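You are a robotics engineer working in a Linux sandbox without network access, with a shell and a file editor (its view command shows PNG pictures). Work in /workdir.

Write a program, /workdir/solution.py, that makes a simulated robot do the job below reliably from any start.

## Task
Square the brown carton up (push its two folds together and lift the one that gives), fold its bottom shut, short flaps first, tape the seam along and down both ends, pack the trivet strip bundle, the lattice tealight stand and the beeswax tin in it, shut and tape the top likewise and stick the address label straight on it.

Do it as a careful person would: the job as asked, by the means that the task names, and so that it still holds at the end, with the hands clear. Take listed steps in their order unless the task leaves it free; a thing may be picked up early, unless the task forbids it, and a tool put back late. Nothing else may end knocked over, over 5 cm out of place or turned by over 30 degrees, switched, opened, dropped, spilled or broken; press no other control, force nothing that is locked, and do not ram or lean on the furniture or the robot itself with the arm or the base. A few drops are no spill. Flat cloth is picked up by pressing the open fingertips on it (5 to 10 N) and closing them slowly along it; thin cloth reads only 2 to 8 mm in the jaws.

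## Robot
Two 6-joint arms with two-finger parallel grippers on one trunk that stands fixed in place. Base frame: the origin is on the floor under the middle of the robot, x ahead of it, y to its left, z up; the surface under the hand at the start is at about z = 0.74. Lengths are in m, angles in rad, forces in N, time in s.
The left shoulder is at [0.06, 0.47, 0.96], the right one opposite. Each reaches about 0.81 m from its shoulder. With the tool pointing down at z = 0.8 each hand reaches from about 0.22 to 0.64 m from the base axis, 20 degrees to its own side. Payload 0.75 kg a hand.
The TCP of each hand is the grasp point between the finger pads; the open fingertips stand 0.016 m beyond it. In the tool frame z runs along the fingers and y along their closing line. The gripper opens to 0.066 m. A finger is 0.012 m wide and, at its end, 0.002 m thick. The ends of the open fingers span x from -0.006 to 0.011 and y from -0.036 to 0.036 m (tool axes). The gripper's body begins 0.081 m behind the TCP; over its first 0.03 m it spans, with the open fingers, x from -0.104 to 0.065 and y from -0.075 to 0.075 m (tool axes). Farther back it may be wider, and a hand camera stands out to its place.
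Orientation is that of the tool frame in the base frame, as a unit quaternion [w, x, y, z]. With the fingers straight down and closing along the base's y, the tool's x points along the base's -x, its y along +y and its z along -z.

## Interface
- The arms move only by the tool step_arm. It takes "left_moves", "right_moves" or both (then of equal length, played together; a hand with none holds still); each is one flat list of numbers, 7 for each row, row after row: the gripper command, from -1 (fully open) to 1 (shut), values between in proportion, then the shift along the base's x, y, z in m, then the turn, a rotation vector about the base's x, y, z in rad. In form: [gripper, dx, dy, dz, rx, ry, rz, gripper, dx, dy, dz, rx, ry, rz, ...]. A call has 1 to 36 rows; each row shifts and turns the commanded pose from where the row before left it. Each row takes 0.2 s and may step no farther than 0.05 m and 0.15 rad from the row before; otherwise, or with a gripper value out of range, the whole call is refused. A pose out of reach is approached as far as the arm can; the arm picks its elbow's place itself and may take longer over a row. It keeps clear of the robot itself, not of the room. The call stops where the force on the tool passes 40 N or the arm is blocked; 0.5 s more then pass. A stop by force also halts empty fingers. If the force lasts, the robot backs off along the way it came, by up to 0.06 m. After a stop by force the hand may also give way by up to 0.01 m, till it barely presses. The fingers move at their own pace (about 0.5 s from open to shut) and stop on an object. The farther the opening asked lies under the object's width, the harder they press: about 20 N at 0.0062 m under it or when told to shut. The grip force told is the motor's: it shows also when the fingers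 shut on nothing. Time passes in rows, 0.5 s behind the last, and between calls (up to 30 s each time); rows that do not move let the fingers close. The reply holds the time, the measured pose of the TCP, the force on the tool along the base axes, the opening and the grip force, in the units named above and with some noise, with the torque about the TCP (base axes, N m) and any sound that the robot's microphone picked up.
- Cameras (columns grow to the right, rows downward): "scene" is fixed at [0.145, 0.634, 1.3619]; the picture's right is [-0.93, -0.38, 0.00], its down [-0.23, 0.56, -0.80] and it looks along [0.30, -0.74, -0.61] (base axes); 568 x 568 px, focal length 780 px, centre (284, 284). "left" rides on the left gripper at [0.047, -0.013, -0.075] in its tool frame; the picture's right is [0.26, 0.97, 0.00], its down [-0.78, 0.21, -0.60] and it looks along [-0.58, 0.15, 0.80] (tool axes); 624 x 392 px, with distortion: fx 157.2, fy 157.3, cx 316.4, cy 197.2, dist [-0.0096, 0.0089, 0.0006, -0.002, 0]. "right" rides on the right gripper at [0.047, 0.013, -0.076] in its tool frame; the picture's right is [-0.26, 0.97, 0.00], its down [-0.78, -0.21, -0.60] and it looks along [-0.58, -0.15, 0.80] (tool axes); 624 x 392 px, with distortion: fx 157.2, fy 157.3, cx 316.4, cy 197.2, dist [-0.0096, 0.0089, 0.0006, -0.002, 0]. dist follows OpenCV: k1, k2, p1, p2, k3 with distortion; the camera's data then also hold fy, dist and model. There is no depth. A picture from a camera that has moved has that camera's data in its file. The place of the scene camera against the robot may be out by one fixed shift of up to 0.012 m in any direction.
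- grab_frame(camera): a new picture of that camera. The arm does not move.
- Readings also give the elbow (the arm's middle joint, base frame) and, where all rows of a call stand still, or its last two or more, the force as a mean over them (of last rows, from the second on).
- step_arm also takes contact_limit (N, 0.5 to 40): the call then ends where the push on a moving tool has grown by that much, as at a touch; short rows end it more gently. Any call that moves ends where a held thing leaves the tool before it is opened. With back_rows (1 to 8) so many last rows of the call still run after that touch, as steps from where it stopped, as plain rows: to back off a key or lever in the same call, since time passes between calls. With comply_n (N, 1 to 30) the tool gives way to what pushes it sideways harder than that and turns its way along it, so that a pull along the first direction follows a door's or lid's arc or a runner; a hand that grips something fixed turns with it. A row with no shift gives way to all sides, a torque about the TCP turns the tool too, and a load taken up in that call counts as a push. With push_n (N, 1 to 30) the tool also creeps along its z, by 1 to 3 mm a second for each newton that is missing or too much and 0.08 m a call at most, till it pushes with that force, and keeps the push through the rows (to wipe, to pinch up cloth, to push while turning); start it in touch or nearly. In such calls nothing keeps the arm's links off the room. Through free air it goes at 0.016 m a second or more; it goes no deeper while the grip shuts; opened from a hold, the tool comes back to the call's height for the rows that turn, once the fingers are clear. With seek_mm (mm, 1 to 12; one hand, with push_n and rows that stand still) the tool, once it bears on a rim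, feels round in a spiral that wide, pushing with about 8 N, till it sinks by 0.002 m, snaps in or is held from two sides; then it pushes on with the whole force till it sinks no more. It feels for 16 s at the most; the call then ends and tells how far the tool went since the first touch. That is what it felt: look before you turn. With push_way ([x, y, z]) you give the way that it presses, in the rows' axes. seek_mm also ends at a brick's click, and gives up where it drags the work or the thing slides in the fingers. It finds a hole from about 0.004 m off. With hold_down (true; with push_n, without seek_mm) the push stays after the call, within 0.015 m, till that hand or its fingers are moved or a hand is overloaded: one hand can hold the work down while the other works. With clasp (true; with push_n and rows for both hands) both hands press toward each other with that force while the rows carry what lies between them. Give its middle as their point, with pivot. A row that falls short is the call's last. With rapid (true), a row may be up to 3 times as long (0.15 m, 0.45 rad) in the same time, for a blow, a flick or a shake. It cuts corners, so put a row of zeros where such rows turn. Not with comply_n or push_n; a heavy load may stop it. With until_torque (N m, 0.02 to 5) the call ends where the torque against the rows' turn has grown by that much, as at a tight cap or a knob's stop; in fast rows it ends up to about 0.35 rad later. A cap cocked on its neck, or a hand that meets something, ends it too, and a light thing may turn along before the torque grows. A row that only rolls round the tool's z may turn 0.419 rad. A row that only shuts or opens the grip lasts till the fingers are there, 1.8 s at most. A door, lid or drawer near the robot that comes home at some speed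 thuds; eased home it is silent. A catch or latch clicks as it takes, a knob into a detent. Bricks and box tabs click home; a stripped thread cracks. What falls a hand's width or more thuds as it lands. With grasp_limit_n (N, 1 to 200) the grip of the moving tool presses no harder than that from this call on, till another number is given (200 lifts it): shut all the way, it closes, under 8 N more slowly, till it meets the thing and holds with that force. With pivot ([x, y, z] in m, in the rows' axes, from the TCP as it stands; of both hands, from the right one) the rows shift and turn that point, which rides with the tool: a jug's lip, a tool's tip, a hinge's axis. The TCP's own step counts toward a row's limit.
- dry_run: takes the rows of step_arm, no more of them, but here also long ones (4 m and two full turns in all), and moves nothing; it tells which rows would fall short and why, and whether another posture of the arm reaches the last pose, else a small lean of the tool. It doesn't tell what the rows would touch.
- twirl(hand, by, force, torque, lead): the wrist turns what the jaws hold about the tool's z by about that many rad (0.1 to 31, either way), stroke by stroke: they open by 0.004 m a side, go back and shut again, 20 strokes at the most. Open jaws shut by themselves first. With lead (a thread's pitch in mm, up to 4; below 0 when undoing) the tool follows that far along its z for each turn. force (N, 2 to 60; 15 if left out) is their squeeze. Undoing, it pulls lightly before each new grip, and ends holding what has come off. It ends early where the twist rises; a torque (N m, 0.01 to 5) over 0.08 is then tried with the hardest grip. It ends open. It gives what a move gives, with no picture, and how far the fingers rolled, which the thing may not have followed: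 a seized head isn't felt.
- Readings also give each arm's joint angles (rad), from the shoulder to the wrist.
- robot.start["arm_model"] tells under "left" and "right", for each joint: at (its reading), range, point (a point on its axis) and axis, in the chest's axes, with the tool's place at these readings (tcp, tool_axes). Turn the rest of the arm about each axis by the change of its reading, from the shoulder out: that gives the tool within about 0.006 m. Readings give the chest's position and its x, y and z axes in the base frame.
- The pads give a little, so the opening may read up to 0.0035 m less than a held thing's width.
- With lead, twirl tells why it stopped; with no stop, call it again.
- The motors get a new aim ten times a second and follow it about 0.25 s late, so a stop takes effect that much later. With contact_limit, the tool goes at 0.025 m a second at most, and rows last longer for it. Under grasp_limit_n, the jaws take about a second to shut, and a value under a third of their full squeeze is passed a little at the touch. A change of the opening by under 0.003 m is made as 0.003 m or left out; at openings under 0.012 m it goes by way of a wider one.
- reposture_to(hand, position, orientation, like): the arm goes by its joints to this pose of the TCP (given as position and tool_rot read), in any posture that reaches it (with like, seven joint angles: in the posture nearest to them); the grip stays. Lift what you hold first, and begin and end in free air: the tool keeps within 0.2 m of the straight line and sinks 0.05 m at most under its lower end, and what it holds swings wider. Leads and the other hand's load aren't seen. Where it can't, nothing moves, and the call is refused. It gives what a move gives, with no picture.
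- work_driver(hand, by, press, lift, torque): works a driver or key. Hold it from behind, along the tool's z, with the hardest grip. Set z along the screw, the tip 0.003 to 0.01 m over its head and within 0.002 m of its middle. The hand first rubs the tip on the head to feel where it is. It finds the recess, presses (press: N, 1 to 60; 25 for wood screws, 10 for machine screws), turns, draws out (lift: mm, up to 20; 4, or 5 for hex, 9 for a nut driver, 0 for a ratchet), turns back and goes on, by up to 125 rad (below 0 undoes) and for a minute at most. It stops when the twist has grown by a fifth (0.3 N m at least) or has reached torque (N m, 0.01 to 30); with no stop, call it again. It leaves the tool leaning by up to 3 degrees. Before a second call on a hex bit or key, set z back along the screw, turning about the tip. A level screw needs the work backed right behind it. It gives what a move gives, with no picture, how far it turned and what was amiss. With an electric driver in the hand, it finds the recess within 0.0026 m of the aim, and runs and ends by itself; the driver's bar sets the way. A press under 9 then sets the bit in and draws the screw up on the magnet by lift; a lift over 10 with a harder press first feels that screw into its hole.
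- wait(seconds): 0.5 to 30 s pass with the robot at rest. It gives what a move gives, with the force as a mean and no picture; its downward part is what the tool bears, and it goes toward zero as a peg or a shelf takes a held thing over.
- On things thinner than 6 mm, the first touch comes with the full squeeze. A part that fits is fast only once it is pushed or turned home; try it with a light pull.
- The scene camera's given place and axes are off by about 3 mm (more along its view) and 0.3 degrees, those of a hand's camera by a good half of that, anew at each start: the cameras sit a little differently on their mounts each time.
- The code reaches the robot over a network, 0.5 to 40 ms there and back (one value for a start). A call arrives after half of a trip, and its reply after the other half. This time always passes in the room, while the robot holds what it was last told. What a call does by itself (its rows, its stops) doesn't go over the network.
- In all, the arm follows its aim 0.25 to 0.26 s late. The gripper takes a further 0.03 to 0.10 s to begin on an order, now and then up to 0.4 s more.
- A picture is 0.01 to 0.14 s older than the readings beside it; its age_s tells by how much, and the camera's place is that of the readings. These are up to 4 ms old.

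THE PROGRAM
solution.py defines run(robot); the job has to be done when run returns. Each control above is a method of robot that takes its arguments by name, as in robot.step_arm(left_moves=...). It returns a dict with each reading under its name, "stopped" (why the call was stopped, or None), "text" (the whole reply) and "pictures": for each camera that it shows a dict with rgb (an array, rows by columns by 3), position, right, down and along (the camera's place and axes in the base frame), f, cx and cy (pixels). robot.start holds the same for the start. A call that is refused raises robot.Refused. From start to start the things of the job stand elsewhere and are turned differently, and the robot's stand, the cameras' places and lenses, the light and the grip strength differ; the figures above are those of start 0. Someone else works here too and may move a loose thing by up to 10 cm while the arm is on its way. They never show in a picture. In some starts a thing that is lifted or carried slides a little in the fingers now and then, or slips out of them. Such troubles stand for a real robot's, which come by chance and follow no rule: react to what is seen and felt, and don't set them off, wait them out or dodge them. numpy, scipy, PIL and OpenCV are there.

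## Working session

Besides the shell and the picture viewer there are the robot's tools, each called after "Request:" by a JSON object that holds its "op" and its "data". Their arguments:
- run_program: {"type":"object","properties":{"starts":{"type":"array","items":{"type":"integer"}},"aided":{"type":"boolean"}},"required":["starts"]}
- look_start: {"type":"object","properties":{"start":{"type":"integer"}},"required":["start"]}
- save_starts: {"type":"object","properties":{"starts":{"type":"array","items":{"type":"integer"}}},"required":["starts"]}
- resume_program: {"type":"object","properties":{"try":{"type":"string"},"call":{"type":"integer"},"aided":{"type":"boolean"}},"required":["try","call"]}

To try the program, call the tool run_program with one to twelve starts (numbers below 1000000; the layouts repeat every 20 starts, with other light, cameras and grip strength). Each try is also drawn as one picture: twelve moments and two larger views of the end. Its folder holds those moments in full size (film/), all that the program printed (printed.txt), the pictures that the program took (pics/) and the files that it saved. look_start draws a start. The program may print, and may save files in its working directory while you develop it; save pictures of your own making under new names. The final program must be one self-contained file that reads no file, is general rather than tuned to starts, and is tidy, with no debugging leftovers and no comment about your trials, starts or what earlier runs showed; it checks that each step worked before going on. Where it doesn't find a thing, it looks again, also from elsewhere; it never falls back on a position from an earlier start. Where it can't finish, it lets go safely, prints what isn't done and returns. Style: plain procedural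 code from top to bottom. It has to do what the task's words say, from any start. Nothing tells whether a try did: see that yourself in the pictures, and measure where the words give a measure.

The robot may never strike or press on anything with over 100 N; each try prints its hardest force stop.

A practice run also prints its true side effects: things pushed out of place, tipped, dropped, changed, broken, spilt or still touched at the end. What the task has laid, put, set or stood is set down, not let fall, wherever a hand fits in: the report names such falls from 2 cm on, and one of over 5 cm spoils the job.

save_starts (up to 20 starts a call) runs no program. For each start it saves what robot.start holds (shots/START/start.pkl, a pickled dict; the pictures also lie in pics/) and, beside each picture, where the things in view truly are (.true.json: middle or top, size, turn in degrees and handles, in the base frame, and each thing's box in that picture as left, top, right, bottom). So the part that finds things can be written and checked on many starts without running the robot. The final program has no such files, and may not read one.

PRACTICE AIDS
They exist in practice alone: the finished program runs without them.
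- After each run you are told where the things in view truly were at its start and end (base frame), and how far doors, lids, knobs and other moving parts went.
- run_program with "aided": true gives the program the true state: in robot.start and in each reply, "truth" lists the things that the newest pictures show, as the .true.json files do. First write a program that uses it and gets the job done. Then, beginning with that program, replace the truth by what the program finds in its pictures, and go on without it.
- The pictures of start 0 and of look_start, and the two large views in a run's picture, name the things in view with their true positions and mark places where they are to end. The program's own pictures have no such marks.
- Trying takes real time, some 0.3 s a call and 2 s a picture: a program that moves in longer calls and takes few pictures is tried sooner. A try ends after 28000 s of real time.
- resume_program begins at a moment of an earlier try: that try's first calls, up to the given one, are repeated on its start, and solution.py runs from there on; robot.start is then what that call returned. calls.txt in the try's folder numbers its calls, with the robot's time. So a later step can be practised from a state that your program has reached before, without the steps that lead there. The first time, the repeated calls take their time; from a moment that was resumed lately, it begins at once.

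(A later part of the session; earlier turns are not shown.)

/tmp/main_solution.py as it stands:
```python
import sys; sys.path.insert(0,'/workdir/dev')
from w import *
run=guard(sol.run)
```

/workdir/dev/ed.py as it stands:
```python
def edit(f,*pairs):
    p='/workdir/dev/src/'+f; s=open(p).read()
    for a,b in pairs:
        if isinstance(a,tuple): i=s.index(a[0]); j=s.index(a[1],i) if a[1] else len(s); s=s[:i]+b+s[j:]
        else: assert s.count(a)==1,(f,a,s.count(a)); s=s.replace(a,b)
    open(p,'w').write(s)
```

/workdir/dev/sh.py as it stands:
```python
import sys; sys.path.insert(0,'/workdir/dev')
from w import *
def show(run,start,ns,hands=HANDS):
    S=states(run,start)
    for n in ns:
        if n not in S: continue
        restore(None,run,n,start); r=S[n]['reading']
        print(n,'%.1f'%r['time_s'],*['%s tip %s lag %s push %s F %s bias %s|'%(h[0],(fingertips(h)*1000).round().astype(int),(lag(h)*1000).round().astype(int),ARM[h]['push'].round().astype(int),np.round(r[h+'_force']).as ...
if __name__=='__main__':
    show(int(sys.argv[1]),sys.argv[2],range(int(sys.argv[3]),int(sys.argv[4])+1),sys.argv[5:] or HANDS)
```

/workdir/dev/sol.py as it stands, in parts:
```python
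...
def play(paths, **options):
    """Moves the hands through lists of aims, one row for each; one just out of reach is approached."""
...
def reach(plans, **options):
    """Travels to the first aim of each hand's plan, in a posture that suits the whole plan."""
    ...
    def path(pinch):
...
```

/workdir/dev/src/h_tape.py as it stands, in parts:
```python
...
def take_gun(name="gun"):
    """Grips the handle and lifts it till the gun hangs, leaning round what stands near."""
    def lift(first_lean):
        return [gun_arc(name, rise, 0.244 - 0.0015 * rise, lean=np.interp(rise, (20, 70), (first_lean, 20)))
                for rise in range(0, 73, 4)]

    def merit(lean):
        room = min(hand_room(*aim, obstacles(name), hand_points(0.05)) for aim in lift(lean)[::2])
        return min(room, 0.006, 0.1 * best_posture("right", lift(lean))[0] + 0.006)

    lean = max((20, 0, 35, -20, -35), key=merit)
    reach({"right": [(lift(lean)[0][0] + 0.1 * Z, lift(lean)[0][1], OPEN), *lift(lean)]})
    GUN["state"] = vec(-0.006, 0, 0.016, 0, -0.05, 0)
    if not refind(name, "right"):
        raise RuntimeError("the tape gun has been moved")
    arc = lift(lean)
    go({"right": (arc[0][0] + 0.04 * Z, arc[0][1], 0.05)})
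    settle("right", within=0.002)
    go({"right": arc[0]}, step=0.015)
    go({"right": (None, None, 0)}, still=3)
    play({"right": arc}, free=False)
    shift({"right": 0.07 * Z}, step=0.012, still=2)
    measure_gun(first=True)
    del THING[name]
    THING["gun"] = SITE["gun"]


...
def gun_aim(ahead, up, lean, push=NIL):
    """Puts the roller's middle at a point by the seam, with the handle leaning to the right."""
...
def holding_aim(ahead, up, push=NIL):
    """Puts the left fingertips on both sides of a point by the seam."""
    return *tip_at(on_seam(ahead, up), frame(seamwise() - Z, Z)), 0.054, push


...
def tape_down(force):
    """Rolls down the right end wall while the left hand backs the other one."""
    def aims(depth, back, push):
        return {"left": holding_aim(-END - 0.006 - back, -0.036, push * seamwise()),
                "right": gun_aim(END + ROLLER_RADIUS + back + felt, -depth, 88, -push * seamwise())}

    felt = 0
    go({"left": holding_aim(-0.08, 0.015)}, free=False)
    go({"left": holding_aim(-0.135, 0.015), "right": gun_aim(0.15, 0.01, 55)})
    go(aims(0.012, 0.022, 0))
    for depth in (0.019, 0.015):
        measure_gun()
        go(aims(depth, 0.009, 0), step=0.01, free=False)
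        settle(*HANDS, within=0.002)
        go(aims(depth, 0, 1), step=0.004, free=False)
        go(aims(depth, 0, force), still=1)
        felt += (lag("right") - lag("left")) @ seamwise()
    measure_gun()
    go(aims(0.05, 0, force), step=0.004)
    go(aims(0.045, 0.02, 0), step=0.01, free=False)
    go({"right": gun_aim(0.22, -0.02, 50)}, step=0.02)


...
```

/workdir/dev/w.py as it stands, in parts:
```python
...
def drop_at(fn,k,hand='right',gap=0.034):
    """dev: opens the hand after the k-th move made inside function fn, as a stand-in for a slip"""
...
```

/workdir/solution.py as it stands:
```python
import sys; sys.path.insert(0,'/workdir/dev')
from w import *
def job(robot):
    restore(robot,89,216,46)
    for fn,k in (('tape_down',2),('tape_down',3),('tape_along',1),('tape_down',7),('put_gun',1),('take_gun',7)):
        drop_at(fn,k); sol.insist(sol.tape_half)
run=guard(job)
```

Request:
{"op": "resume_program", "data": {"try": "089_start46", "call": 216, "aided": true}}

```text
start 46: the program ran to its end; ended at 699 s after 107 calls; force stops 0; side effects: order gun on the floor; order carton back bottom is still touched; order carton front bottom is still touched; picture: runs/090_start46/film.png
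truly, at the start (base frame, m): brown carton middle [0.382, -0.193, 0.742], turned -68.0 degrees; trivet strip bundle middle [0.341, 0.129, 0.749], turned 110.0 degrees; brown carton inside top [0.34, -0.209, 0.813], turned -68.0 degrees; lattice tealight stand middle [0.515, -0.025, 0.76], turned 95.0 degrees; beeswax tin middle [0.338, 0.01, 0.75], turned 103.0 degrees; address label middle [0.494, 0.19, 0.815], turned -90.0 degrees; brown carton back wall middle [0.433, -0.323, 0.751], turned to 178.0 degrees (shut 90.0, open 0.0); brown carton back bottom flap middle [0.353, -0.354, 0.751], turned to 0.0 degrees (shut 90.0, open 0.0); brown carton front bottom flap middle [0.301, -0.224, 0.742], turned to 0.0 degrees (shut 90.0, open 0.0); brown carton left wall middle [0.369, -0.16, 0.748], turned to 2.0 degrees (shut 90.0, open 0.0); brown carton left bottom flap middle [0.292, -0.19, 0.748], turned to 0.0 degrees (shut 90.0, open 0.0); brown carton back top flap middle [0.513, -0.291, 0.751], turned to 0.0 degrees (shut 90.0, open 0.0); brown carton front top flap middle [0.462, -0.161, 0.742], turned to 0.0 degrees (shut 90.0, open 0.0); brown carton left top flap middle [0.446, -0.13, 0.748], turned to 0.0 degrees (shut 90.0, open 0.0); label feeder middle [0.52, 0.19, 0.777], turned -90.0 degrees; red tape gun middle [0.476, -0.491, 0.769], turned 13.0 degrees
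truly, at the end (base frame, m): brown carton middle [0.414, -0.352, 0.987], turned 90.0 degrees; trivet strip bundle middle [0.349, 0.153, 0.749], turned 122.0 degrees; brown carton inside top [0.341, -0.335, 1.025], turned 90.0 degrees; lattice tealight stand middle [0.514, 0.003, 0.76], turned 137.0 degrees; beeswax tin middle [0.418, 0.068, 0.75], turned 141.0 degrees; address label middle [0.494, 0.19, 0.815], turned -90.0 degrees; brown carton left bottom flap middle [0.342, -0.396, 1.057], turned to 89.9 degrees (shut 90.0, open 0.0); brown carton back bottom flap middle [0.304, -0.329, 1.028], turned to 89.7 degrees (shut 90.0, open 0.0); brown carton front bottom flap middle [0.377, -0.331, 1.032], turned to 90.2 degrees (shut 90.0, open 0.0); brown carton back wall middle [0.27, -0.351, 0.981], turned to 91.9 degrees (shut 90.0, open 0.0); brown carton left wall middle [0.343, -0.448, 1.03], turned to 88.1 degrees (shut 90.0, open 0.0); brown carton right bottom flap middle [0.339, -0.267, 0.996], turned to 89.9 degrees (shut 90.0, open 0.0); brown carton back top flap middle [0.274, -0.388, 0.903], turned to 0.6 degrees (shut 90.0, open 0.0); brown carton right wall middle [0.341, -0.255, 0.938], turned to 88.1 degrees (shut 90.0, open 0.0); brown carton front top flap middle [0.417, -0.389, 0.909], turned to 0.6 degrees (shut 90.0, open 0.0); brown carton right top flap middle [0.345, -0.291, 0.864], turned to 0.5 degrees (shut 90.0, open 0.0)
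truly, parts that move: brown carton back wall turns from 90 (shut) to 0 (open) degrees: 178 at the start, 45 to 178 on the way, 91.9 at the end; brown carton back bottom flap turns from 90 (shut) to 0 (open) degrees: 0 at the start, -0.6 to 90.4 on the way, 89.7 at the end; brown carton front bottom flap turns from 90 (shut) to 0 (open) degrees: 0 at the start, -1 to 90.6 on the way, 90.2 at the end; brown carton left wall turns from 90 (shut) to 0 (open) degrees: 2 at the start, 2 to 135 on the way, 88.1 at the end; brown carton left bottom flap turns from 90 (shut) to 0 (open) degrees: 0 at the start, 0 to 139.5 on the way, 89.9 at the end; brown carton back top flap turns from 90 (shut) to 0 (open) degrees: 0 at the start, 0 to 1.5 on the way, 0.6 at the end; brown carton front top flap turns from 90 (shut) to 0 (open) degrees: 0 at the start, -0.2 to 1.5 on the way, 0.6 at the end; brown carton left top flap turns from 90 (shut) to 0 (open) degrees: 0 at the start, -4.8 to 1.4 on the way, 1.4 at the end
```

```bash
cd /workdir; dev/f 90 46 | cut -c1-200; python3 dev/sh.py 90 46 243 262
```

```text
hold_flaps n=220 0.320 -0.170 0.861 yaw 93 c 89 f 1 1 1 -0 53 89 52 88 | err 2 -1 -1 a 0.3 c 0
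hold_flaps n=225 0.320 -0.170 0.860 yaw 93 c 89 f 1 1 1 -0 90 90 90 90 | err 2 -0 -1 a 0.4 c 0
gun n=234 h [-9 2 17] swing -4 twist -1 err [-3 -2 -0]
gun n=238 h [-8 0 17] swing -2 twist -1 err [-4 -1 -2]
 heard 240 rip
 heard 242 rip rip rip
 heard 246 snap thud
DROP tape_down 2 call 246
Trying again as test drop.
 RETRY at call 246 ['tape_half' 1908 'tape_down' 1872 'go' 333 'play' 323]
look_from_above n=257 0.304 -0.037 0.861 yaw 57 c 89 f 1 1 1 -0 90 90 90 90 | err 2 -1 -0 a 0.4 c -0
MARK search_for:gun call 267 t 567.5
 found gun [0.2257 -0.4247 0 ] 62
 gun truly [[0.19 -0.195 0.86]] -74.0 53
Trying again as the tape gun has been moved.
 RETRY at call 269 ['recover' 2170 'fetch_gun' 1811 'take_gun' 1782]
look_from_above n=280 0.304 -0.037 0.861 yaw 57 c 89 f 1 1 1 -1 90 90 90 90 | err 2 -1 -0 a 0.4 c -0
 heard 296 thud thud thud
MARK search_for:gun call 299 t 651.1
 found gun [0.164 -0.048 0 ] -88
 gun truly [[0.194 -0.19 0.856]] -77.0 49
Trying again as the tape gun has been moved.
 RETRY at call 301 ['recover' 2170 'fetch_gun' 1811 'take_gun' 1782]
look_from_above n=312 0.304 -0.037 0.861 yaw 57 c 89 f 1 1 1 -1 90 90 90 90 | err -49 314 -123 a 44.2 c 1
Trying again as the carton is not to be seen where it should be.
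 RETRY at call 312 ['recover' 2168 'look_from_above' 1034 'look' 1024]
look_from_above n=323 0.304 -0.037 0.861 yaw 57 c 89 f 1 1 1 -1 90 90 90 90 | err -51 313 -123 a 42.4 c 1
ABORT RuntimeError'the carton is not to be seen where it should be' ['job' 6 'insist' 2182 'g' 112 'recover' 2168 'look_from_above' 1034 'dlook' 73 'look' 1024]
243 514.6 l tip [318 -89 915] lag [2 1 0] push [ 0  0 -9] F [ 0  4 18] bias [ 3  1 -6]| r tip [ 324 -363 1159] lag [ 1  1 -1] push [0 0 0] F [8 2 2] bias [ 3 -7 -2]|
244 515.5 l tip [316 -87 926] lag [ 0  3 -1] push [0 0 0] F [-1  1 -6] bias [ 3  1 -6]| r tip [ 324 -363 1159] lag [ 0  1 -1] push [0 0 0] F [7 3 2] bias [ 3 -7 -2]|
245 517.2 l tip [314 -36 927] lag [ 0 -1  0] push [0 0 0] F [ 5 -9 -2] bias [ 3  1 -6]| r tip [ 328 -489 1086] lag [-1  0 -2] push [0 0 0] F [ 2  0 -2] bias [ 3 -7 -2]|
246 519.4 l tip [314 -36 927] lag [ 0  0 -1] push [0 0 0] F [ 5 -8 -2] bias [ 3 -1 -3]| r tip [ 329 -487 1089] lag [0 2 0] push [0 0 0] F [0 1 1] bias [ 2  0 -6]|
247 520.9 l tip [318 -14 986] lag [ 4  0 18] push [0 0 0] F [ 5 -6 -3] bias [ 3 -1 -3]| r tip [ 329 -487 1089] lag [0 0 0] push [0 0 0] F [0 1 1] bias [ 2  0 -6]|
248 521.6 l tip [319 -14 987] lag [ 5  1 18] push [0 0 0] F [ 2 -6 -2] bias [ 3 -1 -3]| r tip [ 329 -487 1089] lag [0 0 0] push [0 0 0] F [0 0 2] bias [ 2  0 -6]|
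249 523.3 l tip [ 389   85 1151] lag [ 6 -1 18] push [0 0 0] F [ 6 -6  3] bias [ 3 -1 -3]| r tip [ 329 -487 1089] lag [0 0 0] push [0 0 0] F [0 1 1] bias [ 2  0 -6]|
250 524.1 l tip [ 384   88 1133] lag [2 2 0] push [0 0 0] F [ 3 -2  3] bias [ 0 -1  7]| r tip [ 329 -487 1088] lag [0 0 0] push [0 0 0] F [0 0 1] bias [ 2  0 -6]|
251 525.6 l tip [ 384   88 1132] lag [1 2 0] push [0 0 0] F [ 2 -1  2] bias [ 0 -1  7]| r tip [ 344 -511 1126] lag [2 2 5] push [0 0 0] F [-5  4 -4] bias [ 2  0 -6]|
252 526.3 l tip [ 384   88 1132] lag [1 2 0] push [0 0 0] F [ 2 -1  2] bias [ 0 -1  7]| r tip [ 351 -514 1123] lag [1 1 5] push [0 0 0] F [-6  3 -4] bias [ 2  0 -6]|
253 528.1 l tip [ 384   88 1132] lag [ 1  2 -1] push [0 0 0] F [ 1 -2  2] bias [ 0 -1  7]| r tip [ 253 -357 1125] lag [ 1 -1  6] push [0 0 0] F [ 6 -1  2] bias [ 2  0 -6]|
254 528.8 l tip [ 384   88 1131] lag [ 1  2 -1] push [0 0 0] F [ 2 -2  2] bias [ 0 -1  7]| r tip [ 254 -355 1122] lag [1 1 3] push [0 0 0] F [ 3 -2  3] bias [5 1 2]|
255 533.2 l tip [ 317   21 1044] lag [-3  1 -3] push [0 0 0] F [-5  6 -3] bias [ 0 -1  7]| r tip [ 322 -358 1047] lag [2 2 0] push [0 0 0] F [ 6 -1  2] bias [5 1 2]|
256 533.2 l tip [ 317   21 1044] lag [-3  1 -3] push [0 0 0] F [-5  6 -3] bias [2 0 2]| r tip [ 322 -358 1047] lag [2 2 0] push [0 0 0] F [ 6 -1  2] bias [ 3 -2  3]|
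257 533.2 l tip [ 317   21 1044] lag [-3  1 -3] push [0 0 0] F [-5  6 -3] bias [2 0 2]| r tip [ 322 -358 1047] lag [2 2 0] push [0 0 0] F [ 6 -1  2] bias [ 3 -2  3]|
258 544.2 l tip [ 493  385 1069] lag [-2  1 -5] push [0 0 0] F [4 0 0] bias [2 0 2]| r tip [ 320 -358 1046] lag [ 0  2 -2] push [0 0 0] F [ 3 -2  0] bias [ 3 -2  3]|
259 550.4 l tip [ 493  386 1070] lag [-2  2 -4] push [0 0 0] F [3 0 0] bias [ 1  0 -3]| r tip [ 358 -329  968] lag [ 1 -2  2] push [0 0 0] F [ 6 -1  1] bias [ 3 -2  3]|
260 550.4 l tip [ 493  386 1070] lag [-2  2 -4] push [0 0 0] F [3 0 0] bias [ 1  0 -3]| r tip [ 358 -329  968] lag [ 1 -2  2] push [0 0 0] F [ 6 -1  1] bias [ 9 -2  4]|
261 552.2 l tip [ 493  386 1070] lag [-2  2 -4] push [0 0 0] F [3 0 0] bias [ 1  0 -3]| r tip [ 495 -365 1136] lag [-1  6 -4] push [0 0 0] F [-5  2 -3] bias [ 9 -2  4]|
262 558.0 l tip [ 493  386 1070] lag [-2  2 -4] push [0 0 0] F [3 1 0] bias [ 1  0 -3]| r tip [ 398 -289 1026] lag [-2 -1  2] push [0 0 0] F [-6 -5 -3] bias [ 2 -3 -1]|
```

View /workdir/runs/090_start46/film.png

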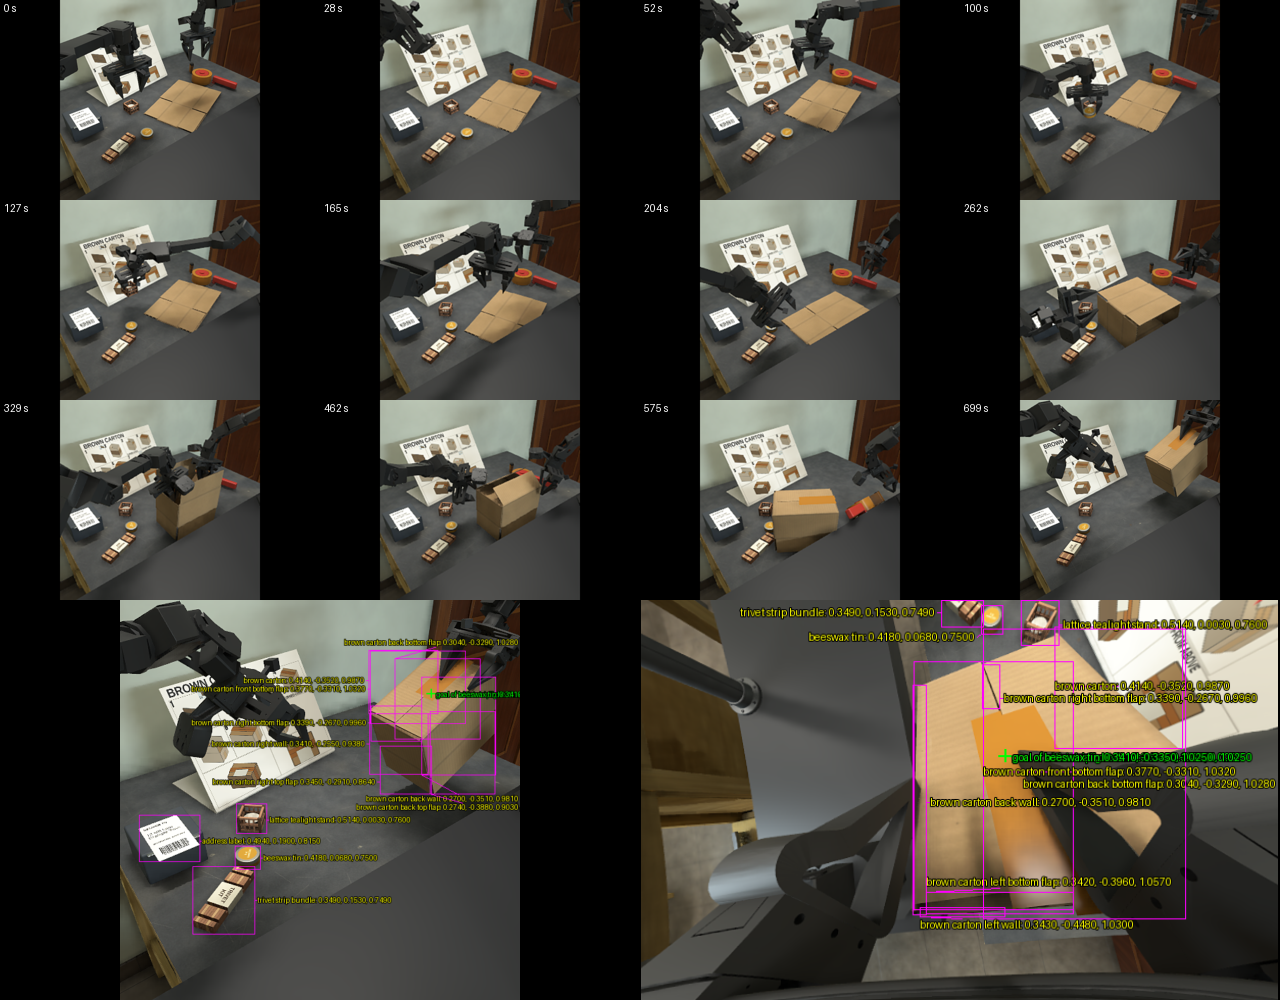

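```bash
cd /workdir; cat > /tmp/e.py <<'E'
import sys; sys.path.insert(0,'/workdir/dev')
from ed import edit
edit('h_tape.py',
(('''    go({"left": holding_aim(-0.08, 0.015)}, free=False)''','''    for depth in (0.019'''),'''    play({"right": [gun_aim(0.15, 0.01, 55), aims(0.012, 0.022, 0)["right"]]}, free=False)
    go({"left": holding_aim(-0.08, 0.015)}, free=False)
    go({"left": holding_aim(-0.135, 0.015)})
    go({"left": aims(0, 0.012, 0)["left"]})
'''),
('''    play({"right": [gun_aim(0.15, 0.01, 55), aims(0.012, 0.022, 0)["right"]]}, free=False)
''','''    go({"right": gun_aim(0.15, 0.01, 55)})
    go({"right": aims(0.012, 0.022, 0)["right"]})
'''),
('''    reach({"right": [(lift(lean)[0][0]''','''    if merit(lean) < -0.008:
        raise RuntimeError("the tape gun lies where it cannot be gripped")
    reach({"right": [(lift(lean)[0][0]'''))
E
python3 /tmp/e.py; dev/build; cp /tmp/main_solution.py solution.py; dev/dsum 12 1
```

```text
1 fill[l:tri r:tri r:tin r:sta]
     fill room -3r lim 0.18 r 0.59 hh 21 body 3 @fill:2233/unsplay:1981    
12 room[l:tin]
     over room 5l lim -0.03 r 0.44 hh 199 body 73 fill[l:tri r:tri r:tin l:sta r:sta]
     fill room 17r lim 0.19 r 0.59 hh 1 body -2     
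```

Request:
{"op": "run_program", "data": {"starts": [47,50,25,44,48,49], "aided": true}}

```text
start 47: the program ran to its end; ended at 1580 s after 800 calls; force stops 0; side effects: none; picture: runs/091_start47/film.png
truly, at the start (base frame, m): brown carton middle [0.418, -0.23, 0.742], turned -76.0 degrees; trivet strip bundle middle [0.403, -0.016, 0.749], turned -155.0 degrees; brown carton inside top [0.374, -0.241, 0.813], turned -76.0 degrees; lattice tealight stand middle [0.612, -0.034, 0.76], turned -63.0 degrees; beeswax tin middle [0.298, 0.088, 0.75], turned -9.0 degrees; address label middle [0.449, 0.116, 0.815], turned -91.0 degrees; brown carton back wall middle [0.451, -0.366, 0.751], turned to 178.0 degrees (shut 90.0, open 0.0); brown carton back bottom flap middle [0.367, -0.387, 0.751], turned to 0.0 degrees (shut 90.0, open 0.0); brown carton back top flap middle [0.535, -0.346, 0.751], turned to 0.0 degrees (shut 90.0, open 0.0); label feeder middle [0.475, 0.115, 0.777], turned -91.0 degrees; brown carton front bottom flap middle [0.334, -0.251, 0.742], turned to 0.0 degrees (shut 90.0, open 0.0); brown carton left wall middle [0.409, -0.196, 0.748], turned to 2.0 degrees (shut 90.0, open 0.0); brown carton front top flap middle [0.502, -0.21, 0.742], turned to 0.0 degrees (shut 90.0, open 0.0); brown carton left bottom flap middle [0.329, -0.216, 0.748], turned to 0.0 degrees (shut 90.0, open 0.0); brown carton left top flap middle [0.49, -0.177, 0.748], turned to 0.0 degrees (shut 90.0, open 0.0); red tape gun middle [0.469, -0.632, 0.769], turned 7.0 degrees
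truly, at the end (base frame, m): brown carton middle [0.4, -0.175, 0.792], turned -90.0 degrees; address label middle [0.352, -0.174, 0.845], turned 180.0 degrees; brown carton right top flap middle [0.327, -0.247, 0.839], turned to 90.0 degrees (shut 90.0, open 0.0); brown carton right wall middle [0.328, -0.283, 0.792], turned to 89.2 degrees (shut 90.0, open 0.0); red tape gun middle [0.469, -0.631, 0.769], turned 8.0 degrees; brown carton front top flap middle [0.364, -0.175, 0.843], turned to 90.3 degrees (shut 90.0, open 0.0); brown carton back top flap middle [0.292, -0.177, 0.843], turned to 90.3 degrees (shut 90.0, open 0.0); brown carton left top flap middle [0.328, -0.105, 0.839], turned to 90.0 degrees (shut 90.0, open 0.0); brown carton back wall middle [0.256, -0.177, 0.792], turned to 90.8 degrees (shut 90.0, open 0.0)
truly, parts that move: brown carton back wall turns from 90 (shut) to 0 (open) degrees: 178 at the start, 45 to 178 on the way, 90.8 at the end; brown carton back bottom flap turns from 90 (shut) to 0 (open) degrees: 0 at the start, -1 to 90.4 on the way, 90 at the end; brown carton back top flap turns from 90 (shut) to 0 (open) degrees: 0 at the start, -90.7 to 90.4 on the way, 90.3 at the end; brown carton front bottom flap turns from 90 (shut) to 0 (open) degrees: 0 at the start, -1.5 to 90.4 on the way, 90 at the end; brown carton left wall turns from 90 (shut) to 0 (open) degrees: 2 at the start, 2 to 135 on the way, 89.2 at the end; brown carton front top flap turns from 90 (shut) to 0 (open) degrees: 0 at the start, -100.4 to 90.4 on the way, 90.3 at the end; brown carton left bottom flap turns from 90 (shut) to 0 (open) degrees: 0 at the start, 0 to 140 on the way, 89.7 at the end; brown carton left top flap turns from 90 (shut) to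 0 (open) degrees: 0 at the start, 0 to 140.7 on the way, 90 at the end

start 50: the program ran to its end; ended at 1873 s after 974 calls; force stops 0; side effects: none; picture: runs/091_start50/film.png
truly, at the start (base frame, m): brown carton middle [0.418, -0.13, 0.742], turned 89.0 degrees; trivet strip bundle middle [0.376, 0.225, 0.749], turned -73.0 degrees; brown carton inside top [0.462, -0.131, 0.813], turned 89.0 degrees; lattice tealight stand middle [0.257, 0.16, 0.76], turned -104.0 degrees; beeswax tin middle [0.263, 0.266, 0.75], turned 165.0 degrees; address label middle [0.49, 0.25, 0.815], turned -90.0 degrees; brown carton front top flap middle [0.331, -0.129, 0.742], turned to 0.0 degrees (shut 90.0, open 0.0); brown carton left top flap middle [0.335, -0.164, 0.748], turned to 0.0 degrees (shut 90.0, open 0.0); brown carton back top flap middle [0.334, 0.011, 0.751], turned to 0.0 degrees (shut 90.0, open 0.0); brown carton left wall middle [0.417, -0.165, 0.748], turned to 2.0 degrees (shut 90.0, open 0.0); brown carton back wall middle [0.42, 0.01, 0.751], turned to 178.0 degrees (shut 90.0, open 0.0); brown carton left bottom flap middle [0.5, -0.167, 0.748], turned to 0.0 degrees (shut 90.0, open 0.0); brown carton front bottom flap middle [0.504, -0.132, 0.742], turned to 0.0 degrees (shut 90.0, open 0.0); brown carton back bottom flap middle [0.506, 0.008, 0.751], turned to 0.0 degrees (shut 90.0, open 0.0); label feeder middle [0.516, 0.25, 0.777], turned -90.0 degrees; leaflet middle [0.704, -0.12, 0.873], turned -90.0 degrees
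truly, at the end (base frame, m): brown carton middle [0.257, -0.188, 0.792], turned 92.0 degrees; address label middle [0.353, -0.183, 0.845], turned -178.0 degrees; red tape gun middle [0.425, -0.452, 0.769], turned 12.0 degrees; brown carton left top flap middle [0.331, -0.256, 0.839], turned to 90.0 degrees (shut 90.0, open 0.0); brown carton left wall middle [0.332, -0.292, 0.792], turned to 89.4 degrees (shut 90.0, open 0.0); brown carton back top flap middle [0.365, -0.183, 0.843], turned to 90.3 degrees (shut 90.0, open 0.0); brown carton front top flap middle [0.293, -0.187, 0.843], turned to 90.3 degrees (shut 90.0, open 0.0); brown carton back wall middle [0.401, -0.182, 0.792], turned to 90.6 degrees (shut 90.0, open 0.0); brown carton right top flap middle [0.327, -0.114, 0.839], turned to 90.0 degrees (shut 90.0, open 0.0); brown carton back bottom flap middle [0.365, -0.183, 0.742], turned to 90.0 degrees (shut 90.0, open 0.0)
truly, parts that move: brown carton front top flap turns from 90 (shut) to 0 (open) degrees: 0 at the start, -90.9 to 90.4 on the way, 90.3 at the end; brown carton left top flap turns from 90 (shut) to 0 (open) degrees: 0 at the start, 0 to 135.9 on the way, 90 at the end; brown carton back top flap turns from 90 (shut) to 0 (open) degrees: 0 at the start, -100.5 to 90.4 on the way, 90.3 at the end; brown carton left wall turns from 90 (shut) to 0 (open) degrees: 2 at the start, 2 to 135 on the way, 89.4 at the end; brown carton back wall turns from 90 (shut) to 0 (open) degrees: 178 at the start, 45 to 178 on the way, 90.6 at the end; brown carton left bottom flap turns from 90 (shut) to 0 (open) degrees: 0 at the start, 0 to 140.5 on the way, 89.7 at the end; brown carton front bottom flap turns from 90 (shut) to 0 (open) degrees: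 0 at the start, 0 to 90.4 on the way, 90 at the end; brown carton back bottom flap turns from 90 (shut) to 0 (open) degrees: 0 at the start, 0 to 90.4 on the way, 90 at the end

start 25: the program ran to its end; ended at 1024 s after 480 calls; force stops 1, the hardest at 43 N; side effects: order carton back bottom is still touched; picture: runs/091_start25/film.png
truly, at the start (base frame, m): brown carton middle [0.272, -0.1, 0.742], turned -79.0 degrees; trivet strip bundle middle [0.411, 0.157, 0.749], turned 84.0 degrees; brown carton inside top [0.228, -0.108, 0.813], turned -79.0 degrees; lattice tealight stand middle [0.438, 0.007, 0.76], turned 8.0 degrees; beeswax tin middle [0.339, 0.096, 0.75], turned -4.0 degrees; address label middle [0.526, 0.139, 0.815], turned -73.0 degrees; brown carton back top flap middle [0.382, -0.221, 0.751], turned to 0.0 degrees (shut 90.0, open 0.0); brown carton back wall middle [0.297, -0.237, 0.751], turned to 178.0 degrees (shut 90.0, open 0.0); brown carton right top flap middle [0.385, -0.256, 0.744], turned to -0.0 degrees (shut 90.0, open 0.0); brown carton right wall middle [0.304, -0.272, 0.744], turned to 2.0 degrees (shut 90.0, open 0.0); brown carton front top flap middle [0.357, -0.084, 0.742], turned to 0.0 degrees (shut 90.0, open 0.0); brown carton left top flap middle [0.346, -0.05, 0.748], turned to 0.0 degrees (shut 90.0, open 0.0); label feeder middle [0.551, 0.147, 0.777], turned -73.0 degrees; brown carton left wall middle [0.265, -0.065, 0.748], turned to 2.0 degrees (shut 90.0, open 0.0); brown carton back bottom flap middle [0.213, -0.253, 0.751], turned to 0.0 degrees (shut 90.0, open 0.0); brown carton right bottom flap middle [0.223, -0.287, 0.744], turned to -0.0 degrees (shut 90.0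, open 0.0)
truly, at the end (base frame, m): brown carton middle [0.319, -0.177, 0.779], turned -92.0 degrees; trivet strip bundle middle [0.416, 0.169, 0.749], turned 135.0 degrees; lattice tealight stand middle [0.438, 0.007, 0.76], turned 8.0 degrees; brown carton left top flap middle [0.322, -0.071, 0.889], turned to 0.0 degrees (shut 90.0, open 0.0); red tape gun middle [0.434, -0.542, 0.769], turned 26.0 degrees; brown carton right top flap middle [0.315, -0.285, 0.889], turned to 0.1 degrees (shut 90.0, open 0.0); brown carton left wall middle [0.268, -0.07, 0.826], turned to 89.0 degrees (shut 90.0, open 0.0); brown carton back top flap middle [0.267, -0.178, 0.938], turned to 1.2 degrees (shut 90.0, open 0.0); brown carton right wall middle [0.261, -0.283, 0.826], turned to 89.0 degrees (shut 90.0, open 0.0); label feeder middle [0.551, 0.147, 0.777], turned -73.0 degrees; brown carton front top flap middle [0.375, -0.179, 0.845], turned to 0.2 degrees (shut 90.0, open 0.0); brown carton back wall middle [0.21, -0.176, 0.873], turned to 91.0 degrees (shut 90.0, open 0.0); brown carton back bottom flap middle [0.204, -0.176, 0.812], turned to 89.6 degrees (shut 90.0, open 0.0)
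truly, parts that move: brown carton back top flap turns from 90 (shut) to 0 (open) degrees: 0 at the start, -0.4 to 3 on the way, 1.2 at the end; brown carton back wall turns from 90 (shut) to 0 (open) degrees: 178 at the start, 45 to 178 on the way, 91 at the end; brown carton right top flap turns from 90 (shut) to 0 (open) degrees: -0 at the start, -0 to 0.1 on the way, 0.1 at the end; brown carton right wall turns from 90 (shut) to 0 (open) degrees: 2 at the start, 2 to 135 on the way, 89 at the end; brown carton front top flap turns from 90 (shut) to 0 (open) degrees: 0 at the start, -1.6 to 1.8 on the way, 0.2 at the end; brown carton left top flap turns from 90 (shut) to 0 (open) degrees: 0 at the start, 0 to 0 on the way, 0 at the end; brown carton left wall turns from 90 (shut) to 0 (open) degrees: 2 at the start, 2 to 135 on the way, 89 at the end; brown carton back bottom flap turns from 90 (shut) to 0 (open) degrees: 0 at the start, -0.7 to 90.4 on the way, 89.6 at the end

start 44: the program ran to its end; ended at 1570 s after 813 calls; force stops 0; side effects: none; picture: runs/091_start44/film.png
truly, at the start (base frame, m): brown carton middle [0.401, -0.321, 0.742], turned -113.0 degrees; trivet strip bundle middle [0.422, -0.046, 0.749], turned -63.0 degrees; brown carton inside top [0.36, -0.303, 0.813], turned -113.0 degrees; lattice tealight stand middle [0.557, -0.211, 0.76], turned -149.0 degrees; beeswax tin middle [0.335, 0.112, 0.75], turned 38.0 degrees; address label middle [0.606, 0.041, 0.815], turned -67.0 degrees; brown carton back wall middle [0.347, -0.449, 0.751], turned to 178.0 degrees (shut 90.0, open 0.0); brown carton back bottom flap middle [0.267, -0.416, 0.751], turned to 0.0 degrees (shut 90.0, open 0.0); brown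 carton left wall middle [0.415, -0.288, 0.748], turned to 2.0 degrees (shut 90.0, open 0.0); brown carton front bottom flap middle [0.322, -0.287, 0.742], turned to 0.0 degrees (shut 90.0, open 0.0); brown carton left bottom flap middle [0.339, -0.256, 0.748], turned to 0.0 degrees (shut 90.0, open 0.0); brown carton right wall middle [0.333, -0.482, 0.744], turned to 2.0 degrees (shut 90.0, open 0.0); brown carton back top flap middle [0.426, -0.483, 0.751], turned to 0.0 degrees (shut 90.0, open 0.0); brown carton right bottom flap middle [0.257, -0.45, 0.744], turned to -0.0 degrees (shut 90.0, open 0.0); brown carton front top flap middle [0.481, -0.354, 0.742], turned to 0.0 degrees (shut 90.0, open 0.0); brown carton left top flap middle [0.491, -0.32, 0.748], turned to 0.0 degrees (shut 90.0, open 0.0)
truly, at the end (base frame, m): brown carton middle [0.396, -0.176, 0.792], turned -91.0 degrees; address label middle [0.35, -0.178, 0.845], turned 178.0 degrees; brown carton right top flap middle [0.323, -0.248, 0.839], turned to 90.0 degrees (shut 90.0, open 0.0); brown carton right wall middle [0.323, -0.283, 0.792], turned to 89.1 degrees (shut 90.0, open 0.0); red tape gun middle [0.425, -0.684, 0.769], turned 14.0 degrees; brown carton front top flap middle [0.36, -0.176, 0.843], turned to 90.3 degrees (shut 90.0, open 0.0); brown carton back top flap middle [0.288, -0.177, 0.843], turned to 90.3 degrees (shut 90.0, open 0.0); brown carton back wall middle [0.252, -0.177, 0.792], turned to 90.9 degrees (shut 90.0, open 0.0); leaflet middle [0.743, -0.283, 0.873], turned -96.0 degrees
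truly, parts that move: brown carton back wall turns from 90 (shut) to 0 (open) degrees: 178 at the start, 45 to 178 on the way, 90.9 at the end; brown carton back bottom flap turns from 90 (shut) to 0 (open) degrees: 0 at the start, 0 to 90.4 on the way, 90 at the end; brown carton left wall turns from 90 (shut) to 0 (open) degrees: 2 at the start, 2 to 135 on the way, 89.1 at the end; brown carton front bottom flap turns from 90 (shut) to 0 (open) degrees: 0 at the start, -1.1 to 90.4 on the way, 90 at the end; brown carton left bottom flap turns from 90 (shut) to 0 (open) degrees: 0 at the start, 0 to 140 on the way, 89.7 at the end; brown carton right wall turns from 90 (shut) to 0 (open) degrees: 2 at the start, 2 to 135 on the way, 89.1 at the end; brown carton back top flap turns from 90 (shut) to 0 (open) degrees: 0 at the start, -89 to 90.4 on the way, 90.3 at the end; brown carton right bottom flap turns from 90 (shut) to 0 (open) degrees: -0 at the start, -0 to 140.4 on the way, 89.7 at the end

start 48: the program ran to its end; ended at 331 s after 135 calls; force stops 0; side effects: none; picture: runs/091_start48/film.png
truly, at the start (base frame, m): brown carton middle [0.298, -0.205, 0.742], turned -87.0 degrees; trivet strip bundle middle [0.428, 0.003, 0.749], turned 106.0 degrees; brown carton inside top [0.253, -0.208, 0.813], turned -87.0 degrees; lattice tealight stand middle [0.494, -0.18, 0.76], turned 123.0 degrees; beeswax tin middle [0.302, 0.051, 0.75], turned -141.0 degrees; address label middle [0.527, 0.112, 0.815], turned -86.0 degrees; brown carton back top flap middle [0.392, -0.34, 0.751], turned to 0.0 degrees (shut 90.0, open 0.0); brown carton back wall middle [0.306, -0.345, 0.751], turned to 178.0 degrees (shut 90.0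, open 0.0); brown carton front top flap middle [0.384, -0.2, 0.742], turned to 0.0 degrees (shut 90.0, open 0.0); brown carton left top flap middle [0.378, -0.165, 0.748], turned to 0.0 degrees (shut 90.0, open 0.0); leaflet middle [0.699, -0.241, 0.873], turned -92.0 degrees; brown carton left wall middle [0.296, -0.17, 0.748], turned to 2.0 degrees (shut 90.0, open 0.0); brown carton back bottom flap middle [0.22, -0.35, 0.751], turned to 0.0 degrees (shut 90.0, open 0.0); brown carton front bottom flap middle [0.212, -0.21, 0.742], turned to 0.0 degrees (shut 90.0, open 0.0); brown carton left bottom flap middle [0.214, -0.175, 0.748], turned to 0.0 degrees (shut 90.0, open 0.0); red tape gun middle [0.495, -0.643, 0.769], turned 3.0 degrees
truly, at the end (base frame, m): brown carton middle [0.298, -0.205, 0.742], turned -87.0 degrees; trivet strip bundle middle [0.415, 0.038, 0.785], turned 46.0 degrees; brown carton inside top [0.253, -0.208, 0.813], turned -87.0 degrees; lattice tealight stand middle [0.494, -0.18, 0.76], turned 123.0 degrees; beeswax tin middle [0.302, 0.051, 0.75], turned -141.0 degrees; address label middle [0.527, 0.112, 0.815], turned -86.0 degrees; red tape gun middle [0.495, -0.643, 0.769], turned 3.0 degrees; brown carton back top flap middle [0.392, -0.34, 0.751], turned to 0.0 degrees (shut 90.0, open 0.0); brown carton back wall middle [0.306, -0.345, 0.751], turned to 178.0 degrees (shut 90.0, open 0.0); brown carton back bottom flap middle [0.22, -0.35, 0.751], turned to 0.0 degrees (shut 90.0, open 0.0); label feeder middle [0.553, 0.114, 0.777], turned -86.0 degrees; brown carton front top flap middle [0.384, -0.2, 0.742], turned to 0.0 degrees (shut 90.0, open 0.0)
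truly, parts that move: brown carton back top flap turns from 90 (shut) to 0 (open) degrees: 0 at the start, 0 to 0 on the way, 0 at the end; brown carton back wall turns from 90 (shut) to 0 (open) degrees: 178 at the start, 178 to 178 on the way, 178 at the end; brown carton front top flap turns from 90 (shut) to 0 (open) degrees: 0 at the start, 0 to 0 on the way, 0 at the end; brown carton left top flap turns from 90 (shut) to 0 (open) degrees: 0 at the start, 0 to 0 on the way, 0 at the end; brown carton left wall turns from 90 (shut) to 0 (open) degrees: 2 at the start, 2 to 2 on the way, 2 at the end; brown carton back bottom flap turns from 90 (shut) to 0 (open) degrees: 0 at the start, 0 to 0 on the way, 0 at the end; brown carton front bottom flap turns from 90 (shut) to 0 (open) degrees: 0 at the start, 0 to 0 on the way, 0 at the end; brown carton left bottom flap turns from 90 (shut) to 0 (open) degrees: 0 at the start, 0 to 0 on the way, 0 at the end

start 49: the program ran to its end; ended at 2341 s after 995 calls; force stops 0; side effects: order kit was dropped, not set down; trivet strip bundle was let fall 9 cm into its place; picture: runs/091_start49/film.png
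truly, at the start (base frame, m): brown carton middle [0.385, -0.15, 0.742], turned -90.0 degrees; trivet strip bundle middle [0.339, 0.181, 0.749], turned 65.0 degrees; brown carton inside top [0.34, -0.15, 0.813], turned -90.0 degrees; lattice tealight stand middle [0.52, 0.0, 0.76], turned -12.0 degrees; beeswax tin middle [0.32, 0.062, 0.75], turned -178.0 degrees; address label middle [0.49, 0.15, 0.815], turned -90.0 degrees; label feeder middle [0.516, 0.15, 0.777], turned -90.0 degrees; brown carton back wall middle [0.385, -0.29, 0.751], turned to 178.0 degrees (shut 90.0, open 0.0); brown carton back bottom flap middle [0.299, -0.29, 0.751], turned to 0.0 degrees (shut 90.0, open 0.0); brown carton front bottom flap middle [0.299, -0.15, 0.742], turned to 0.0 degrees (shut 90.0, open 0.0); brown carton left wall middle [0.385, -0.115, 0.748], turned to 2.0 degrees (shut 90.0, open 0.0); brown carton left bottom flap middle [0.303, -0.115, 0.748], turned to 0.0 degrees (shut 90.0, open 0.0); brown carton back top flap middle [0.471, -0.29, 0.751], turned to 0.0 degrees (shut 90.0, open 0.0); brown carton front top flap middle [0.471, -0.15, 0.742], turned to 0.0 degrees (shut 90.0, open 0.0); brown carton left top flap middle [0.467, -0.115, 0.748], turned to 0.0 degrees (shut 90.0, open 0.0); leaflet middle [0.704, -0.22, 0.873], turned -90.0 degrees
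truly, at the end (base frame, m): brown carton middle [0.397, -0.177, 0.792], turned -91.0 degrees; trivet strip bundle middle [0.379, 0.072, 0.761], turned 134.0 degrees; brown carton inside top [0.325, -0.176, 0.748], turned -91.0 degrees; lattice tealight stand middle [0.504, 0.022, 0.76], turned 0.0 degrees; beeswax tin middle [0.32, 0.062, 0.75], turned -178.0 degrees; address label middle [0.49, 0.15, 0.815], turned -90.0 degrees; brown carton right top flap middle [0.324, -0.284, 0.875], turned to -0.0 degrees (shut 90.0, open 0.0); brown carton right wall middle [0.324, -0.284, 0.792], turned to 89.8 degrees (shut 90.0, open 0.0); brown carton left top flap middle [0.326, -0.07, 0.875], turned to 0.0 degrees (shut 90.0, open 0.0); brown carton front top flap middle [0.428, -0.178, 0.861], turned to -59.9 degrees (shut 90.0, open 0.0); brown carton back top flap middle [0.224, -0.176, 0.864], turned to -53.6 degrees (shut 90.0, open 0.0); brown carton right bottom flap middle [0.324, -0.248, 0.746], turned to 89.8 degrees (shut 90.0, open 0.0); brown carton back wall middle [0.253, -0.176, 0.792], turned to 90.2 degrees (shut 90.0, open 0.0); brown carton left wall middle [0.326, -0.07, 0.792], turned to 89.8 degrees (shut 90.0, open 0.0); red tape gun middle [0.423, -0.555, 0.769], turned 10.0 degrees; label feeder middle [0.516, 0.15, 0.777], turned -90.0 degrees
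truly, parts that move: brown carton back wall turns from 90 (shut) to 0 (open) degrees: 178 at the start, 45 to 178 on the way, 90.2 at the end; brown carton back bottom flap turns from 90 (shut) to 0 (open) degrees: 0 at the start, 0 to 90.5 on the way, 90.2 at the end; brown carton front bottom flap turns from 90 (shut) to 0 (open) degrees: 0 at the start, -0.6 to 90.5 on the way, 90.2 at the end; brown carton left wall turns from 90 (shut) to 0 (open) degrees: 2 at the start, 2 to 135 on the way, 89.8 at the end; brown carton left bottom flap turns from 90 (shut) to 0 (open) degrees: 0 at the start, 0 to 139.7 on the way, 89.8 at the end; brown carton back top flap turns from 90 (shut) to 0 (open) degrees: 0 at the start, -91.1 to 1.8 on the way, -53.6 at the end; brown carton front top flap turns from 90 (shut) to 0 (open) degrees: 0 at the start, -101 to 2.1 on the way, -59.9 at the end; brown carton left top flap turns from 90 (shut) to 0 (open) degrees: 0 at the start, 0 to 0 on the way, 0 at the end
```

```bash
cd /workdir; dev/s
```

```text
091_start25 23 marks; last: recover call 468 t 986.0
     STOP 35 step_arm stopped in row 5 (left hand): the force on the tool passed its limit at 43 N (the readings are from after the stop); the commanded pose is now the measured one []
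     put left trivet from [0.414 0.16 0.761] to [0.419 0.174 0.761] LOST
    MARK search_for:trivet call 48 t 114.2
    turn_carton n=167 (0.334 -0.168 0.863) yaw -180 c 92 f 1 1 0 -1 -1 92 0 85 | err -2 0 2 a 0.3 c -0 f5=84
    approach n=171 (0.333 -0.169 0.863) yaw -180 c 92 f 1 1 0 -1 -1 91 0 85 | err -3 -1 2 a 0.4 c 0 f5=84
    roll_over n=378 (0.320 -0.170 0.792) yaw -90 c 89 f 1 -0 1 0 90 90 90 90 | err 47 4 -34 a 41.8 c 0
    Trying again, as the carton is not to be seen where it should be.
     RETRY at call 378 [('roll_over', 1549), ('look', 1024)]
    look_from_above n=393 (0.320 -0.170 0.792) yaw -90 c 89 f 1 -0 1 0 90 90 90 90 | err 47 4 -34 a 41.8 c 0
    Trying again, as the carton is not to be seen where it should be.
     RETRY at call 393 [('recover', 2172), ('look_from_above', 1034), ('look', 1024)]
    look_from_above n=404 (0.340 -0.172 0.794) yaw -92 c 89 f 12 -31 -54 -28 90 90 90 90 | err 66 2 -32 a 41.7 c 0 f0=0 f1=0 f2=1 f3=0
    approach n=408 (0.340 -0.172 0.794) yaw -92 c 89 f 12 -31 -54 -28 90 90 90 90 | err 66 2 -32 a 41.7 c 0 f0=0 f1=0 f2=1 f3=0
    Trying again, as the carton is not to be seen where it should be.
     RETRY at call 408 [('turn_carton', 1669), ('approach', 1589), ('look', 1024)]
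    look_from_above n=420 (0.339 -0.195 0.800) yaw -91 c 89 f 15 -12 -65 -53 90 90 90 90 | err 66 -20 -27 a 41.2 c 0 f0=0 f1=0 f2=1 f3=0
    approach n=424 (0.339 -0.195 0.800) yaw -91 c 89 f 15 -12 -65 -53 90 90 90 90 | err 66 -20 -27 a 41.2 c 0 f0=0 f1=0 f2=1 f3=0
    Trying again, as the carton is not to be seen where it should be.
     RETRY at call 424 [('turn_carton', 1669), ('approach', 1589), ('look', 1024)]
    look_from_above n=436 (0.337 -0.194 0.798) yaw -91 c 89 f 15 -14 -71 -50 90 90 90 90 | err 64 -19 -29 a 41.0 c 0 f0=0 f1=0 f2=1 f3=0
    approach n=440 (0.337 -0.194 0.798) yaw -91 c 89 f 15 -14 -71 -50 90 90 90 90 | err 64 -19 -29 a 41.0 c 0 f0=0 f1=0 f2=1 f3=0
    Trying again, as the carton is not to be seen where it should be.
     RETRY at call 440 [('turn_carton', 1669), ('approach', 1589), ('look', 1024)]
    look_from_above n=452 (0.338 -0.193 0.798) yaw -91 c 89 f 16 -14 -63 -51 90 90 90 90 | err 65 -19 -29 a 40.5 c 0 f0=0 f1=0 f2=1 f3=0
    approach n=456 (0.338 -0.193 0.798) yaw -91 c 89 f 16 -14 -63 -51 90 90 90 90 | err 65 -19 -29 a 40.4 c 0 f0=0 f1=0 f2=1 f3=0
    Trying again, as the carton is not to be seen where it should be.
     RETRY at call 456 [('turn_carton', 1669), ('approach', 1589), ('look', 1024)]
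    look_from_above n=468 (0.337 -0.194 0.798) yaw -92 c 89 f 16 -13 -67 -52 90 90 90 90 | err 64 -19 -28 a 39.8 c 0 f0=0 f1=0 f2=1 f3=0
    approach n=472 (0.337 -0.194 0.798) yaw -92 c 89 f 16 -13 -67 -52 90 90 90 90 | err 64 -19 -28 a 39.6 c 0 f0=0 f1=0 f2=1 f3=0
    Stopped, as the carton is not to be seen where it should be. Not done: pack the goods, fold the top shut, tape the top, stick the label on.
     RETRY at call 472 [('fill', 2230), ('insist', 2187), ('turn_carton', 1669), ('approach', 1589), ('look', 1024)]
091_start44 46 marks; last: stick_label call 805 t 1558.3
    tape_half n=278 (0.320 -0.173 0.861) yaw 94 c 88 f 1 0 1 -0 90 90 90 90 | err 0 -6 -0 a 0.6 c 0
091_start47 38 marks; last: stick_label call 792 t 1568.4
    turn_carton n=206 (0.329 -0.168 0.862) yaw 180 c 92 f 2 0 0 1 -1 92 -0 90 | err 3 -1 0 a 0.5 c -1 f5=85 f7=84
    approach n=210 (0.329 -0.167 0.861) yaw -180 c 92 f 2 1 1 1 -1 92 -0 90 | err 2 -1 -0 a 0.7 c -0 f5=85 f7=84
    roll_over n=411 (0.320 -0.174 0.792) yaw -88 c 89 f 0 -1 1 0 90 90 90 90 | err -1 -4 -0 a 2.7 c -0
091_start48 7 marks; last: search_for:trivet call 127 t 322.7
     STOP 45 step_arm stopped in row 1 (left hand): the held thing left the tool; the commanded pose is now the measured one []
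     put left trivet from [0.423 0.006 0.763] to [0.422 0.046 0.763] LOST
    MARK search_for:trivet call 57 t 130.3
    MARK search_for:trivet call 71 t 168.7
    MARK search_for:trivet call 85 t 206.9
    MARK search_for:trivet call 99 t 245.3
    MARK search_for:trivet call 113 t 283.9
    MARK search_for:trivet call 127 t 322.7
    Stopped, as the trivet could not be carried. Not done: square the carton up, fold the bottom shut, tape the bottom, turn the carton over, pack the goods, fold the top shut, tape the top, stick the label on.
     RETRY at call 127 [('square_up', 2200), ('make_room', 1310), ('<genexpr>', 1310), ('bring', 1288), ('carry', 1218)]
091_start49 58 marks; last: search_for:trivet call 987 t 2332.6
     STOP 397 step_arm stopped in row 20 (left hand): the held thing left the tool; the commanded pose is now the measured one []
     put left trivet from [0.335 0.182 0.763] to [0.4 0.046 0.763] LOST
    MARK search_for:trivet call 409 t 831.4
    MARK search_for:trivet call 427 t 879.8
    MARK search_for:trivet call 445 t 928.3
    MARK search_for:trivet call 463 t 976.7
    MARK search_for:trivet call 481 t 1025.5
    MARK search_for:trivet call 499 t 1074.0
    Trying again, as the trivet could not be carried.
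     RETRY at call 499 [('pack', 2029), ('<genexpr>', 2029), ('pack_one', 2022), ('bring', 1288), ('carry', 1218)]
    MARK search_for:trivet call 531 t 1141.2
    MARK search_for:trivet call 549 t 1189.7
    MARK search_for:trivet call 567 t 1238.1
    MARK search_for:trivet call 585 t 1286.8
    MARK search_for:trivet call 603 t 1335.5
    MARK search_for:trivet call 621 t 1384.2
    Trying again, as the trivet could not be carried.
     RETRY at call 621 [('pack', 2029), ('<genexpr>', 2029), ('pack_one', 2022), ('bring', 1288), ('carry', 1218)]
    MARK search_for:trivet call 653 t 1452.6
    MARK search_for:trivet call 671 t 1503.3
    MARK search_for:trivet call 689 t 1554.1
    MARK search_for:trivet call 707 t 1604.5
    MARK search_for:trivet call 725 t 1655.0
    MARK search_for:trivet call 743 t 1705.7
    Trying again, as the trivet could not be carried.
     RETRY at call 743 [('pack', 2029), ('<genexpr>', 2029), ('pack_one', 2022), ('bring', 1288), ('carry', 1218)]
    MARK search_for:trivet call 775 t 1773.8
    MARK search_for:trivet call 793 t 1824.6
    MARK search_for:trivet call 811 t 1873.2
    MARK search_for:trivet call 829 t 1921.8
    MARK search_for:trivet call 847 t 1970.3
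    MARK search_for:trivet call 865 t 2018.7
    Trying again, as the trivet could not be carried.
     RETRY at call 865 [('pack', 2029), ('<genexpr>', 2029), ('pack_one', 2022), ('bring', 1288), ('carry', 1218)]
    MARK search_for:trivet call 897 t 2085.4
    MARK search_for:trivet call 915 t 2136.2
    MARK search_for:trivet call 933 t 2186.9
    MARK search_for:trivet call 951 t 2235.4
    MARK search_for:trivet call 969 t 2283.9
    MARK search_for:trivet call 987 t 2332.6
    Stopped, as the trivet could not be carried. Not done: pack the goods, fold the top shut, tape the top, stick the label on.
     RETRY at call 987 [('fill', 2232), ('insist', 2187), ('pack', 2029), ('<genexpr>', 2029), ('pack_one', 2022), ('bring', 1288), ('carry', 1218)]
091_start50 41 marks; last: stick_label call 966 t 1861.1
     put right stand from [0.259 0.023 0.779] to [ 0.277 -0.205 0.798] LOST
    MARK search_for:stand call 553 t 1126.8
```

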